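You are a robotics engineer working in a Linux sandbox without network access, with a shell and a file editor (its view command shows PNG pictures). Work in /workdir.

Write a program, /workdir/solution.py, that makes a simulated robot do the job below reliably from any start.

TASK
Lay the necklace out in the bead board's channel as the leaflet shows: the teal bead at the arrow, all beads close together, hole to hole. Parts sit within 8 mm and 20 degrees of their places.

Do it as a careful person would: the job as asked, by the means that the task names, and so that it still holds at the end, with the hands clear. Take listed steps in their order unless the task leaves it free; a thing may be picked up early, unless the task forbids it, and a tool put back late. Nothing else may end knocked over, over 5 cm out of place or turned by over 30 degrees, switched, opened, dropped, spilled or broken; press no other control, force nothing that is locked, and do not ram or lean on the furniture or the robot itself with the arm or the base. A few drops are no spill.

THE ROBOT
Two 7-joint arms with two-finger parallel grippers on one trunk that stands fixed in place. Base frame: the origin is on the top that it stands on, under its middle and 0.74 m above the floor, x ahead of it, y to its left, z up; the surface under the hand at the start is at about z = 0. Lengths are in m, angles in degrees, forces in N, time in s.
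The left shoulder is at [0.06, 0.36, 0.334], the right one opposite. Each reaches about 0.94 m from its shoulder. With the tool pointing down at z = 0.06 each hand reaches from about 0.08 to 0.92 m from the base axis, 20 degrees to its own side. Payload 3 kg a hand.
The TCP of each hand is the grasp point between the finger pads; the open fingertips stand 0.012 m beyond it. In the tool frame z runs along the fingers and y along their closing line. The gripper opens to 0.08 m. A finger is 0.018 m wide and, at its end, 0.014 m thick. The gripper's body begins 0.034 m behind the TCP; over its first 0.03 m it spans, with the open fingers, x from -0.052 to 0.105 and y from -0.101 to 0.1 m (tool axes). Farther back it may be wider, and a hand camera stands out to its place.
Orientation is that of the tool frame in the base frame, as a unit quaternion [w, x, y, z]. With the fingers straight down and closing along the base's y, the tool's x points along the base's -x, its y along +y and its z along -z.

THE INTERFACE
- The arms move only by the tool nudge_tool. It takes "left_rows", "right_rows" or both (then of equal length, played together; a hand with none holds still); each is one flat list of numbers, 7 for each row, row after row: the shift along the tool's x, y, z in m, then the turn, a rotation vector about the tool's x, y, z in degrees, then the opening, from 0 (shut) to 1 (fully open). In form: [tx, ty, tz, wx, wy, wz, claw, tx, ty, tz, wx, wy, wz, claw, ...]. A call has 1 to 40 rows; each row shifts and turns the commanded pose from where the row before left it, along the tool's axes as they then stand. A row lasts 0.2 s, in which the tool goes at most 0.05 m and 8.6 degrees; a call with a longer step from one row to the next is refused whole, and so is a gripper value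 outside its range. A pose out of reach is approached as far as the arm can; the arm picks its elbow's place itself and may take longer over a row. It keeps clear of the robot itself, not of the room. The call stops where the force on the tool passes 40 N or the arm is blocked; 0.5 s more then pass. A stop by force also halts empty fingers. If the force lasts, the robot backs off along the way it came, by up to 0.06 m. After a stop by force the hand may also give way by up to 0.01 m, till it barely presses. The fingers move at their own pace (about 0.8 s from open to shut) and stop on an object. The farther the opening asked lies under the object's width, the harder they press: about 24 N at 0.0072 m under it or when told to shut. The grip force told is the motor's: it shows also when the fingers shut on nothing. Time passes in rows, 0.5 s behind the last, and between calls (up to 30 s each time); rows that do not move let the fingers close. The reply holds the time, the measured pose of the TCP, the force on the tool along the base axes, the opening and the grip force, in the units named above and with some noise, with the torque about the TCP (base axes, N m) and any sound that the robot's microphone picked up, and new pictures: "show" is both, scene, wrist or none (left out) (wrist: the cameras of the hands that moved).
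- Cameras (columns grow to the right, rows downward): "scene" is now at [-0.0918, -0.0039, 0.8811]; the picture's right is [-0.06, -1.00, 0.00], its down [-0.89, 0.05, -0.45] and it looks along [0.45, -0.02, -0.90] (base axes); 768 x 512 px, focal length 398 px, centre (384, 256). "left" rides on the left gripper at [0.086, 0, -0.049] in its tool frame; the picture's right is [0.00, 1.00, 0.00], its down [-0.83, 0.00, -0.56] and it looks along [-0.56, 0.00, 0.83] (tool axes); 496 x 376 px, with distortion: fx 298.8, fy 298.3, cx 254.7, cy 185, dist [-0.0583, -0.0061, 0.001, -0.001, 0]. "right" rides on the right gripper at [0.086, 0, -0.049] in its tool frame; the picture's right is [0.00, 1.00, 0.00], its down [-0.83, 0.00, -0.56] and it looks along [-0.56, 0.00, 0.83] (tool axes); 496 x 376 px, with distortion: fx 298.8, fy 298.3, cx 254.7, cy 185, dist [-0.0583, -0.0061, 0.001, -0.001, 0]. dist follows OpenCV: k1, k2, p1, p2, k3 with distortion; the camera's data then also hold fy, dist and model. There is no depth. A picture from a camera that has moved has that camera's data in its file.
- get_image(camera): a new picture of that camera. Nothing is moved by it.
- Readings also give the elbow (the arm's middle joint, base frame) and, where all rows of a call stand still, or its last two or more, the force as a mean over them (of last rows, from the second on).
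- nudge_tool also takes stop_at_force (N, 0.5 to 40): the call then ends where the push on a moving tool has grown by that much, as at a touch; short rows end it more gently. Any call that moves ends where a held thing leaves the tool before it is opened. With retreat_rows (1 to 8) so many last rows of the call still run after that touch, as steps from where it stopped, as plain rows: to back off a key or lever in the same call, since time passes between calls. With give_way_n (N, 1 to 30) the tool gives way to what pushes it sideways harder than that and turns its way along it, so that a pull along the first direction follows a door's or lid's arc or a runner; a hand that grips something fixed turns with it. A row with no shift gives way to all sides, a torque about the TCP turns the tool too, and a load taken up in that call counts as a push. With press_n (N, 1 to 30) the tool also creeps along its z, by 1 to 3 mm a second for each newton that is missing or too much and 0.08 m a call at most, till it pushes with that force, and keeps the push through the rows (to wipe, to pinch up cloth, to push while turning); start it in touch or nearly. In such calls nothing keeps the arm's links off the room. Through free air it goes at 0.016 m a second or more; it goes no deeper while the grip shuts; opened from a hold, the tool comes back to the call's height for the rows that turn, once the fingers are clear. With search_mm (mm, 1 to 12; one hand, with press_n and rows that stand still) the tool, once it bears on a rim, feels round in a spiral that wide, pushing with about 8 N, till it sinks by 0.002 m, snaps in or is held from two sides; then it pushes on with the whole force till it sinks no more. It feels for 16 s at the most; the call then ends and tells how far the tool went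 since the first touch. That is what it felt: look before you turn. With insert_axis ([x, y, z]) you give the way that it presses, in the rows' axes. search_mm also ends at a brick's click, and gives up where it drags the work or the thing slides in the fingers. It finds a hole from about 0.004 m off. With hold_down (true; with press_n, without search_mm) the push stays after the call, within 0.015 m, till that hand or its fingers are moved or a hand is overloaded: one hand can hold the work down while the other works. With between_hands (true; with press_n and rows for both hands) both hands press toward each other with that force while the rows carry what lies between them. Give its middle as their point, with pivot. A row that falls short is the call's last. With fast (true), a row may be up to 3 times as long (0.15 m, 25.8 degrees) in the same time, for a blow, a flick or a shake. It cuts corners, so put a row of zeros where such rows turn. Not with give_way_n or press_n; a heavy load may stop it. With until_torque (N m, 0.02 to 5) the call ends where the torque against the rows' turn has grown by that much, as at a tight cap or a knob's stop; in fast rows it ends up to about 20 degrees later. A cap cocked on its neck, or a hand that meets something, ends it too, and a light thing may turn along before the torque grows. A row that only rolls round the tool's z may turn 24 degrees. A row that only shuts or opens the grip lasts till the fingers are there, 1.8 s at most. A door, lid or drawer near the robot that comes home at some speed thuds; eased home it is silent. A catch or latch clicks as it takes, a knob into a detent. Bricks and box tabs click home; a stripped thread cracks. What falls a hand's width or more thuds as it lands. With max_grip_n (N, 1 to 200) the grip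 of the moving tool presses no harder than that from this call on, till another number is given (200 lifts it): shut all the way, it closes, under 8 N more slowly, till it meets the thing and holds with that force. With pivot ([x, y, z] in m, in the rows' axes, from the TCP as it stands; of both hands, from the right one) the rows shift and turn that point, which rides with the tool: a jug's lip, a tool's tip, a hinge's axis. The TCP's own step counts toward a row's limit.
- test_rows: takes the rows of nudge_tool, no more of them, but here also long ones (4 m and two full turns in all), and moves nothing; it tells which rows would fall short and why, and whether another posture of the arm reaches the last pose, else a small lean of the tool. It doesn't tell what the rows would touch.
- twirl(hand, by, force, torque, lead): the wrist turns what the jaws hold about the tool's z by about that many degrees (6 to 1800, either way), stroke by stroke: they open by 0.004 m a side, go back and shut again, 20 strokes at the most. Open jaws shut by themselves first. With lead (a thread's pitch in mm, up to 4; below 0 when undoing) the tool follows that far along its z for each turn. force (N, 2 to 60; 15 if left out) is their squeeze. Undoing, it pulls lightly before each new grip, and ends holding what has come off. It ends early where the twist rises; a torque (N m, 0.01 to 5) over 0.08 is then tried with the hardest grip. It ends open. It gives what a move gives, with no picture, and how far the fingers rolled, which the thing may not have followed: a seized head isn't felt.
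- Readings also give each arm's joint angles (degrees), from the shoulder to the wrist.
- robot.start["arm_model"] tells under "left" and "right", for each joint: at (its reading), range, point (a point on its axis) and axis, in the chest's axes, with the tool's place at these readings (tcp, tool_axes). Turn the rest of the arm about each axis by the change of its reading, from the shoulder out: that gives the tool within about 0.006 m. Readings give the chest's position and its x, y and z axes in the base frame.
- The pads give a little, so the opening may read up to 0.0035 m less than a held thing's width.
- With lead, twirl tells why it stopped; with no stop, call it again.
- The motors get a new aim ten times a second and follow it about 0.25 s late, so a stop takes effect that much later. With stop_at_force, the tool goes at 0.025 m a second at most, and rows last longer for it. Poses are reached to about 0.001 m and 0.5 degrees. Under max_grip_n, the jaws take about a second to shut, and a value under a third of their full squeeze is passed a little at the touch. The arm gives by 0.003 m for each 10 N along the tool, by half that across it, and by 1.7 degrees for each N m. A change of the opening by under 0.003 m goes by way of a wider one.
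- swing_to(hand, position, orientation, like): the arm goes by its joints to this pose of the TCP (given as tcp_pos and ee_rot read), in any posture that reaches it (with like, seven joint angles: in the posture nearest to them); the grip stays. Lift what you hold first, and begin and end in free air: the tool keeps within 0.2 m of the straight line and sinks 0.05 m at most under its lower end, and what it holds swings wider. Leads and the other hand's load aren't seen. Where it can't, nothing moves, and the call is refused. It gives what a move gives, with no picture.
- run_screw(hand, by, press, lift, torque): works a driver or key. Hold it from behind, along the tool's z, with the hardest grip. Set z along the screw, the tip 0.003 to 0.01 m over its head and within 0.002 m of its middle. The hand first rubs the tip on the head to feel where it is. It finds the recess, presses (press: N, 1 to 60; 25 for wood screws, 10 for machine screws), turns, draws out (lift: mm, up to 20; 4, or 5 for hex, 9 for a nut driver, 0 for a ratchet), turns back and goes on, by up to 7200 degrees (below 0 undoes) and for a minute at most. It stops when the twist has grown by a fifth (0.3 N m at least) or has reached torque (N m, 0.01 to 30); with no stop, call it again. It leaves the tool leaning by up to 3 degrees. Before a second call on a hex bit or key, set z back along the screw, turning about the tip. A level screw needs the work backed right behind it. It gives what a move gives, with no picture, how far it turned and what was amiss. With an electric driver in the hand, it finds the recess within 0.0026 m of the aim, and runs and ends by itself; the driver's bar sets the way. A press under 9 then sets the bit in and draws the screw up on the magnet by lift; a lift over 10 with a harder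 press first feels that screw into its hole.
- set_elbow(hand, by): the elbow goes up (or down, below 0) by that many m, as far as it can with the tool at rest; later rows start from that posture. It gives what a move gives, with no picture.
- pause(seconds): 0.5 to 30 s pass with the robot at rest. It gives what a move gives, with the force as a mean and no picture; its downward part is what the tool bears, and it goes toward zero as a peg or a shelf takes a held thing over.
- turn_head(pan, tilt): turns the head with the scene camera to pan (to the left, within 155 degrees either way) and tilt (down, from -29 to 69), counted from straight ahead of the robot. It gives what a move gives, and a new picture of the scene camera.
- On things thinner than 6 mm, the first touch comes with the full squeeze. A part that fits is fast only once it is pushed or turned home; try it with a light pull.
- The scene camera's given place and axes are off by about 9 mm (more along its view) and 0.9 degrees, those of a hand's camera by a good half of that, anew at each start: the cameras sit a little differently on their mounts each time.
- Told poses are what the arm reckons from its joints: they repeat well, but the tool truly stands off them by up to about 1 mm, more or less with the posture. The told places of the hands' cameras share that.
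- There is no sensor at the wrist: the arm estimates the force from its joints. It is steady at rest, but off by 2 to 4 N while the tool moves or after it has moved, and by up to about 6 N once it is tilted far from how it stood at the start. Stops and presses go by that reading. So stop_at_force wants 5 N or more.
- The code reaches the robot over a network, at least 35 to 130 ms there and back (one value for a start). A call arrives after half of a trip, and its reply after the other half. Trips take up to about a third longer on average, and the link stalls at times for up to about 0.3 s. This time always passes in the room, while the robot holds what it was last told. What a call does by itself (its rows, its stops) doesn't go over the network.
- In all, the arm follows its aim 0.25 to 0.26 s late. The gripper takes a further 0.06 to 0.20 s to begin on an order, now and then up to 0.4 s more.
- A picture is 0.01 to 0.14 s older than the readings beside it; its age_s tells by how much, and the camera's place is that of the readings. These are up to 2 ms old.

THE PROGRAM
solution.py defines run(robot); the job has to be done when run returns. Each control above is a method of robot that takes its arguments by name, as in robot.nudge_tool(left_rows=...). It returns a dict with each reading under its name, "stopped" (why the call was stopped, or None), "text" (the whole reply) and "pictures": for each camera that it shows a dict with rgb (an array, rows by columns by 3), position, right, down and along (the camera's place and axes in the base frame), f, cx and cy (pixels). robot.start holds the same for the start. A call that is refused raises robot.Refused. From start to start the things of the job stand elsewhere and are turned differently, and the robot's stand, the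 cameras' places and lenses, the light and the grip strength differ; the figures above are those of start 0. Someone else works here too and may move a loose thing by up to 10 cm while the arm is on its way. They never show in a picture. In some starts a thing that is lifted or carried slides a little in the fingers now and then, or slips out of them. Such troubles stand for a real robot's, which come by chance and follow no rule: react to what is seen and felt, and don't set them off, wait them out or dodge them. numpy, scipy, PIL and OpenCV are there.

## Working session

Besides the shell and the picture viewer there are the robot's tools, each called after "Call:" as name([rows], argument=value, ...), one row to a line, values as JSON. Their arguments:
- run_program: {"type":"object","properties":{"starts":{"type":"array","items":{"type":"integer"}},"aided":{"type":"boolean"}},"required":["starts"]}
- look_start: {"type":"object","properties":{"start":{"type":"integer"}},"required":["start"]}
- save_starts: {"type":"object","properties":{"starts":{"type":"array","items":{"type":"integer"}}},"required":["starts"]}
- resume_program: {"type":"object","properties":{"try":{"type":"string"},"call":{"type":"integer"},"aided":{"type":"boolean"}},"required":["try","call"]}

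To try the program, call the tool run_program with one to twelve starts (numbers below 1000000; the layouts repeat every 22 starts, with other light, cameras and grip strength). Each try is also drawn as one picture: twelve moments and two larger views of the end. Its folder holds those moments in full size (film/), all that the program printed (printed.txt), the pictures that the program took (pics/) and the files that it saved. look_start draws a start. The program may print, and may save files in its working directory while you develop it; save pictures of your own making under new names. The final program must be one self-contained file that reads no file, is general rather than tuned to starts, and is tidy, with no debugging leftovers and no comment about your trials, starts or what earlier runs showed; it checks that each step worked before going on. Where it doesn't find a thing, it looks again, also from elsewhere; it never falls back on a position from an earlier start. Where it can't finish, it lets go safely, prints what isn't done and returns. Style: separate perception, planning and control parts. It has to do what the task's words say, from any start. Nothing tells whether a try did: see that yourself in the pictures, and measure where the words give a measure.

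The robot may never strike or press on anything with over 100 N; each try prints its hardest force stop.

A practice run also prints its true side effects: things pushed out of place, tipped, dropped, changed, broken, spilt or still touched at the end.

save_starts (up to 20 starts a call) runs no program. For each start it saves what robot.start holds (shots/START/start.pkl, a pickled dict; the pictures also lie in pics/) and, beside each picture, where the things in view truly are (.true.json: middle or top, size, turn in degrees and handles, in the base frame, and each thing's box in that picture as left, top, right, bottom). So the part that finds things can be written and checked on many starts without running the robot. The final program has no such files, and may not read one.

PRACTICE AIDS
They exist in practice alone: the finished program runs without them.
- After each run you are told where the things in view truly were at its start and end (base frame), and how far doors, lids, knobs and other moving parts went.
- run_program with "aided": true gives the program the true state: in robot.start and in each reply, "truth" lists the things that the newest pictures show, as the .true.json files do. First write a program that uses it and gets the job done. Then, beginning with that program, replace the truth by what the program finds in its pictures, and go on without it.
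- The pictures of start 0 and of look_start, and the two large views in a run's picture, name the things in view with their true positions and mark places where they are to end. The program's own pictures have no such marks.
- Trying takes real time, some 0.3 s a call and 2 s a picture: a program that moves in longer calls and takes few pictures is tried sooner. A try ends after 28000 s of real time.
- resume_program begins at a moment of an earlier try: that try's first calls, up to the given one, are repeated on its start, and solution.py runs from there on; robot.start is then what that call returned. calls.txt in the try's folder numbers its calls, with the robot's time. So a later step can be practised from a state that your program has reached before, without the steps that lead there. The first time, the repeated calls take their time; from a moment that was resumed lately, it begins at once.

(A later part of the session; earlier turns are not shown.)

View /workdir/v/ends032a.png

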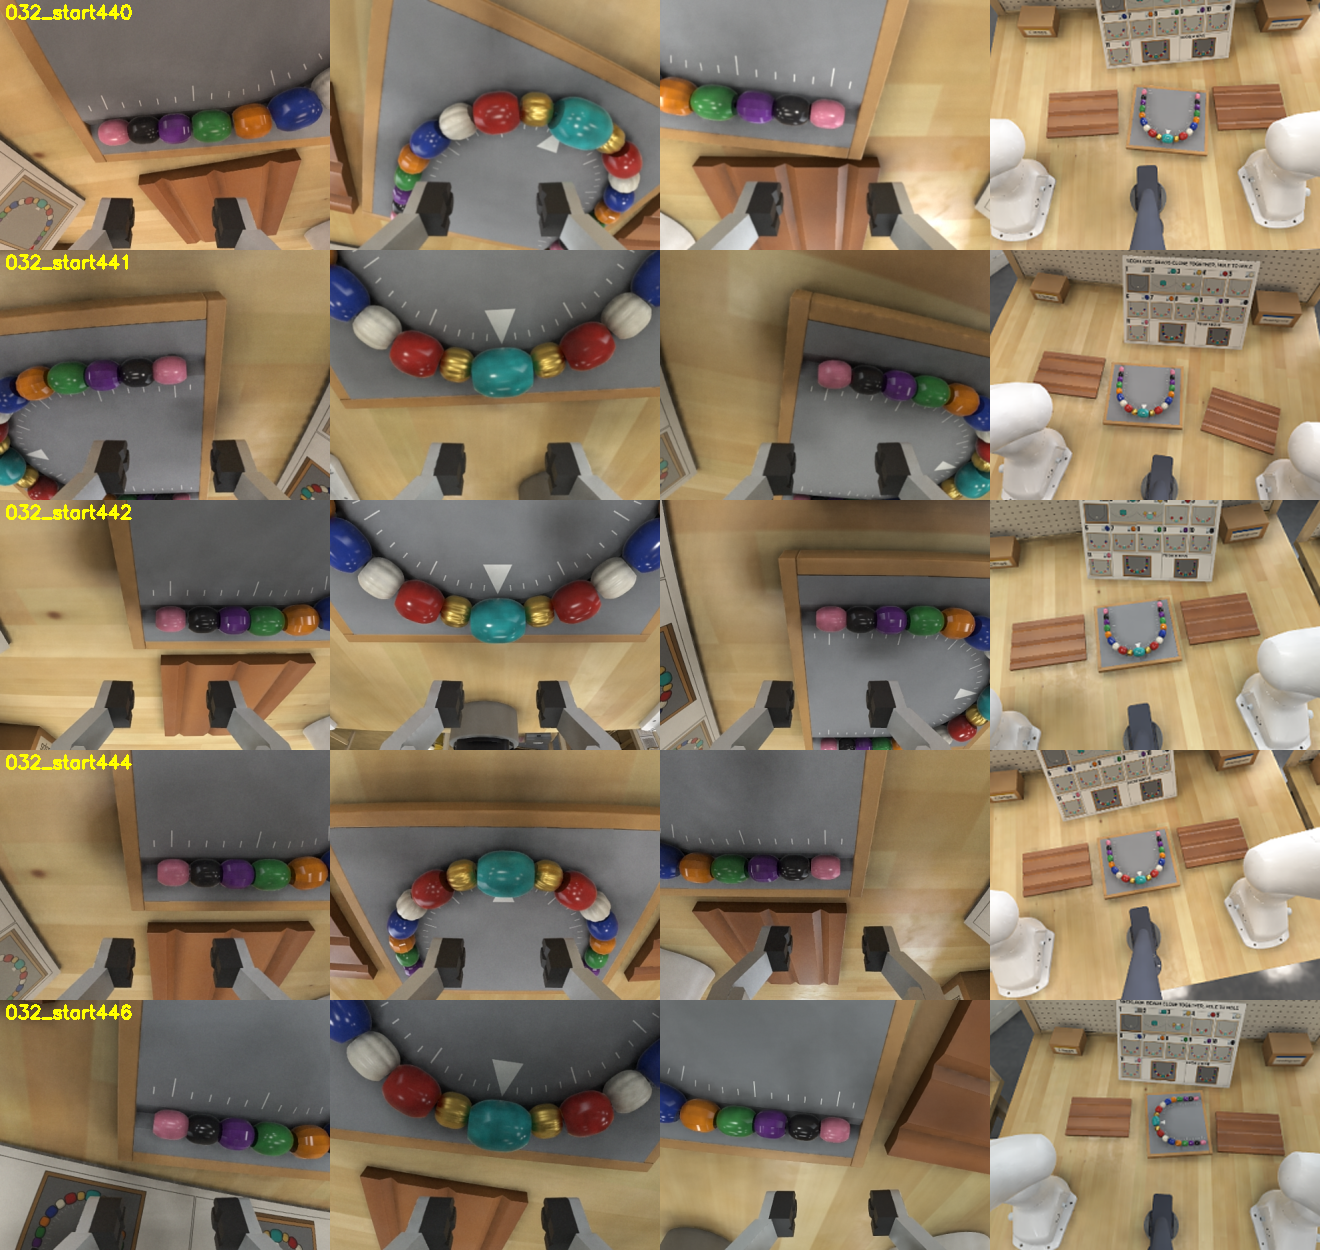

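View /workdir/v/ends032b.png

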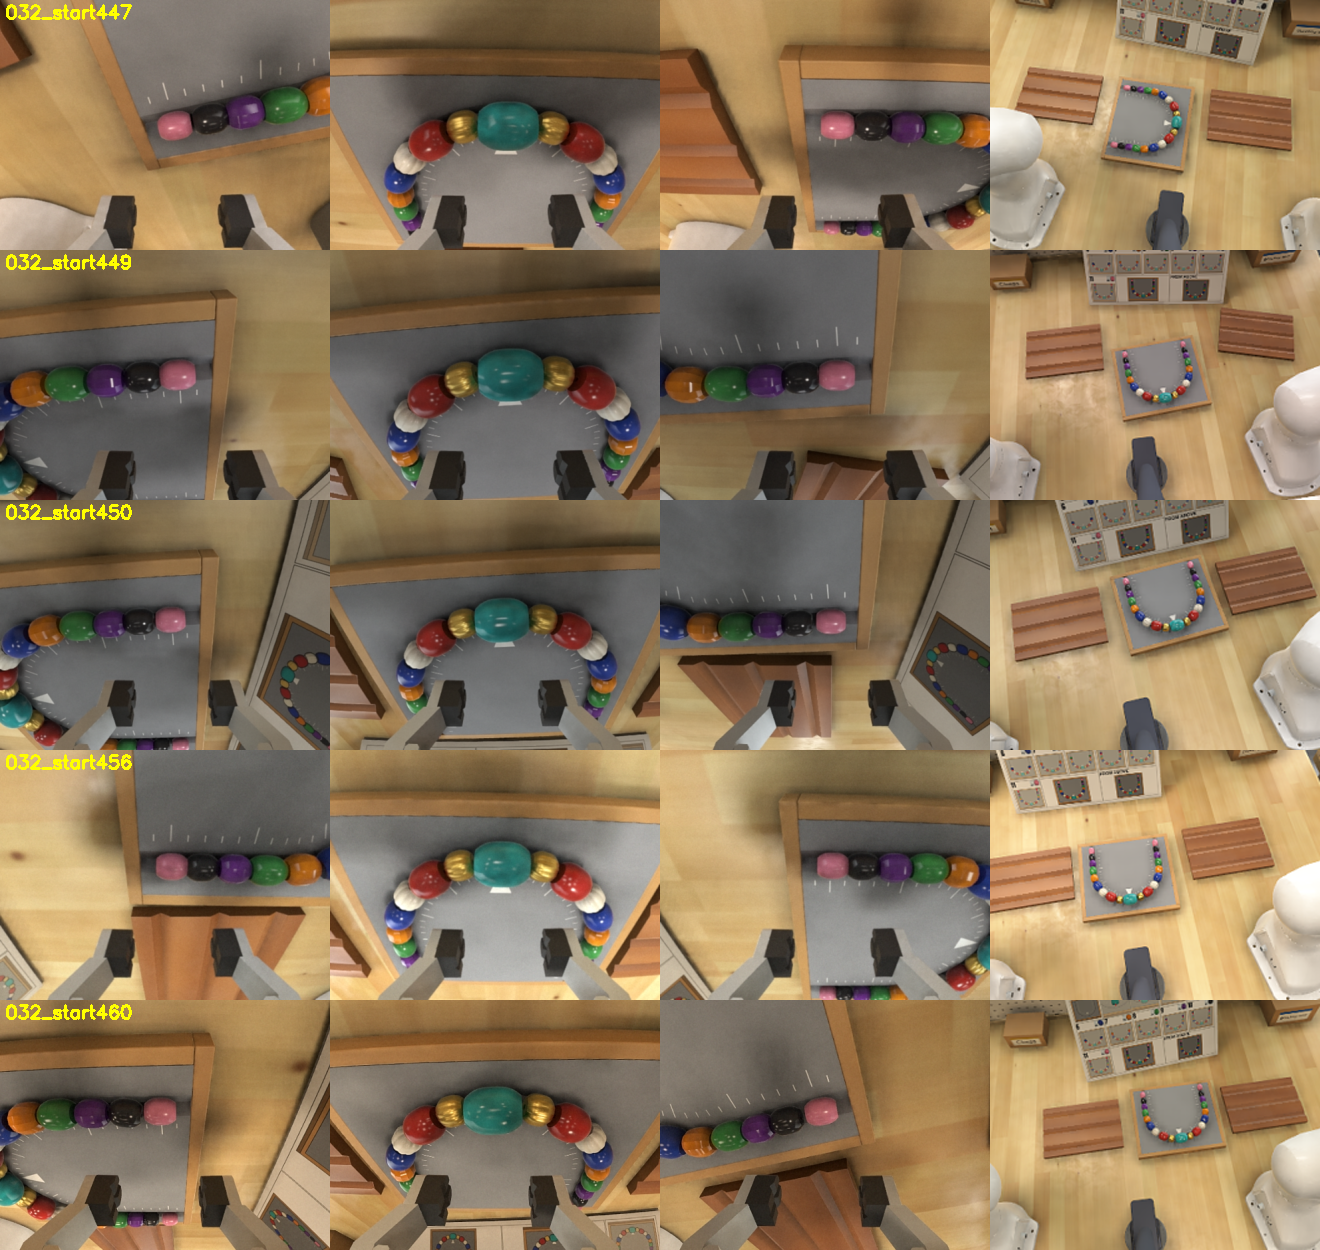

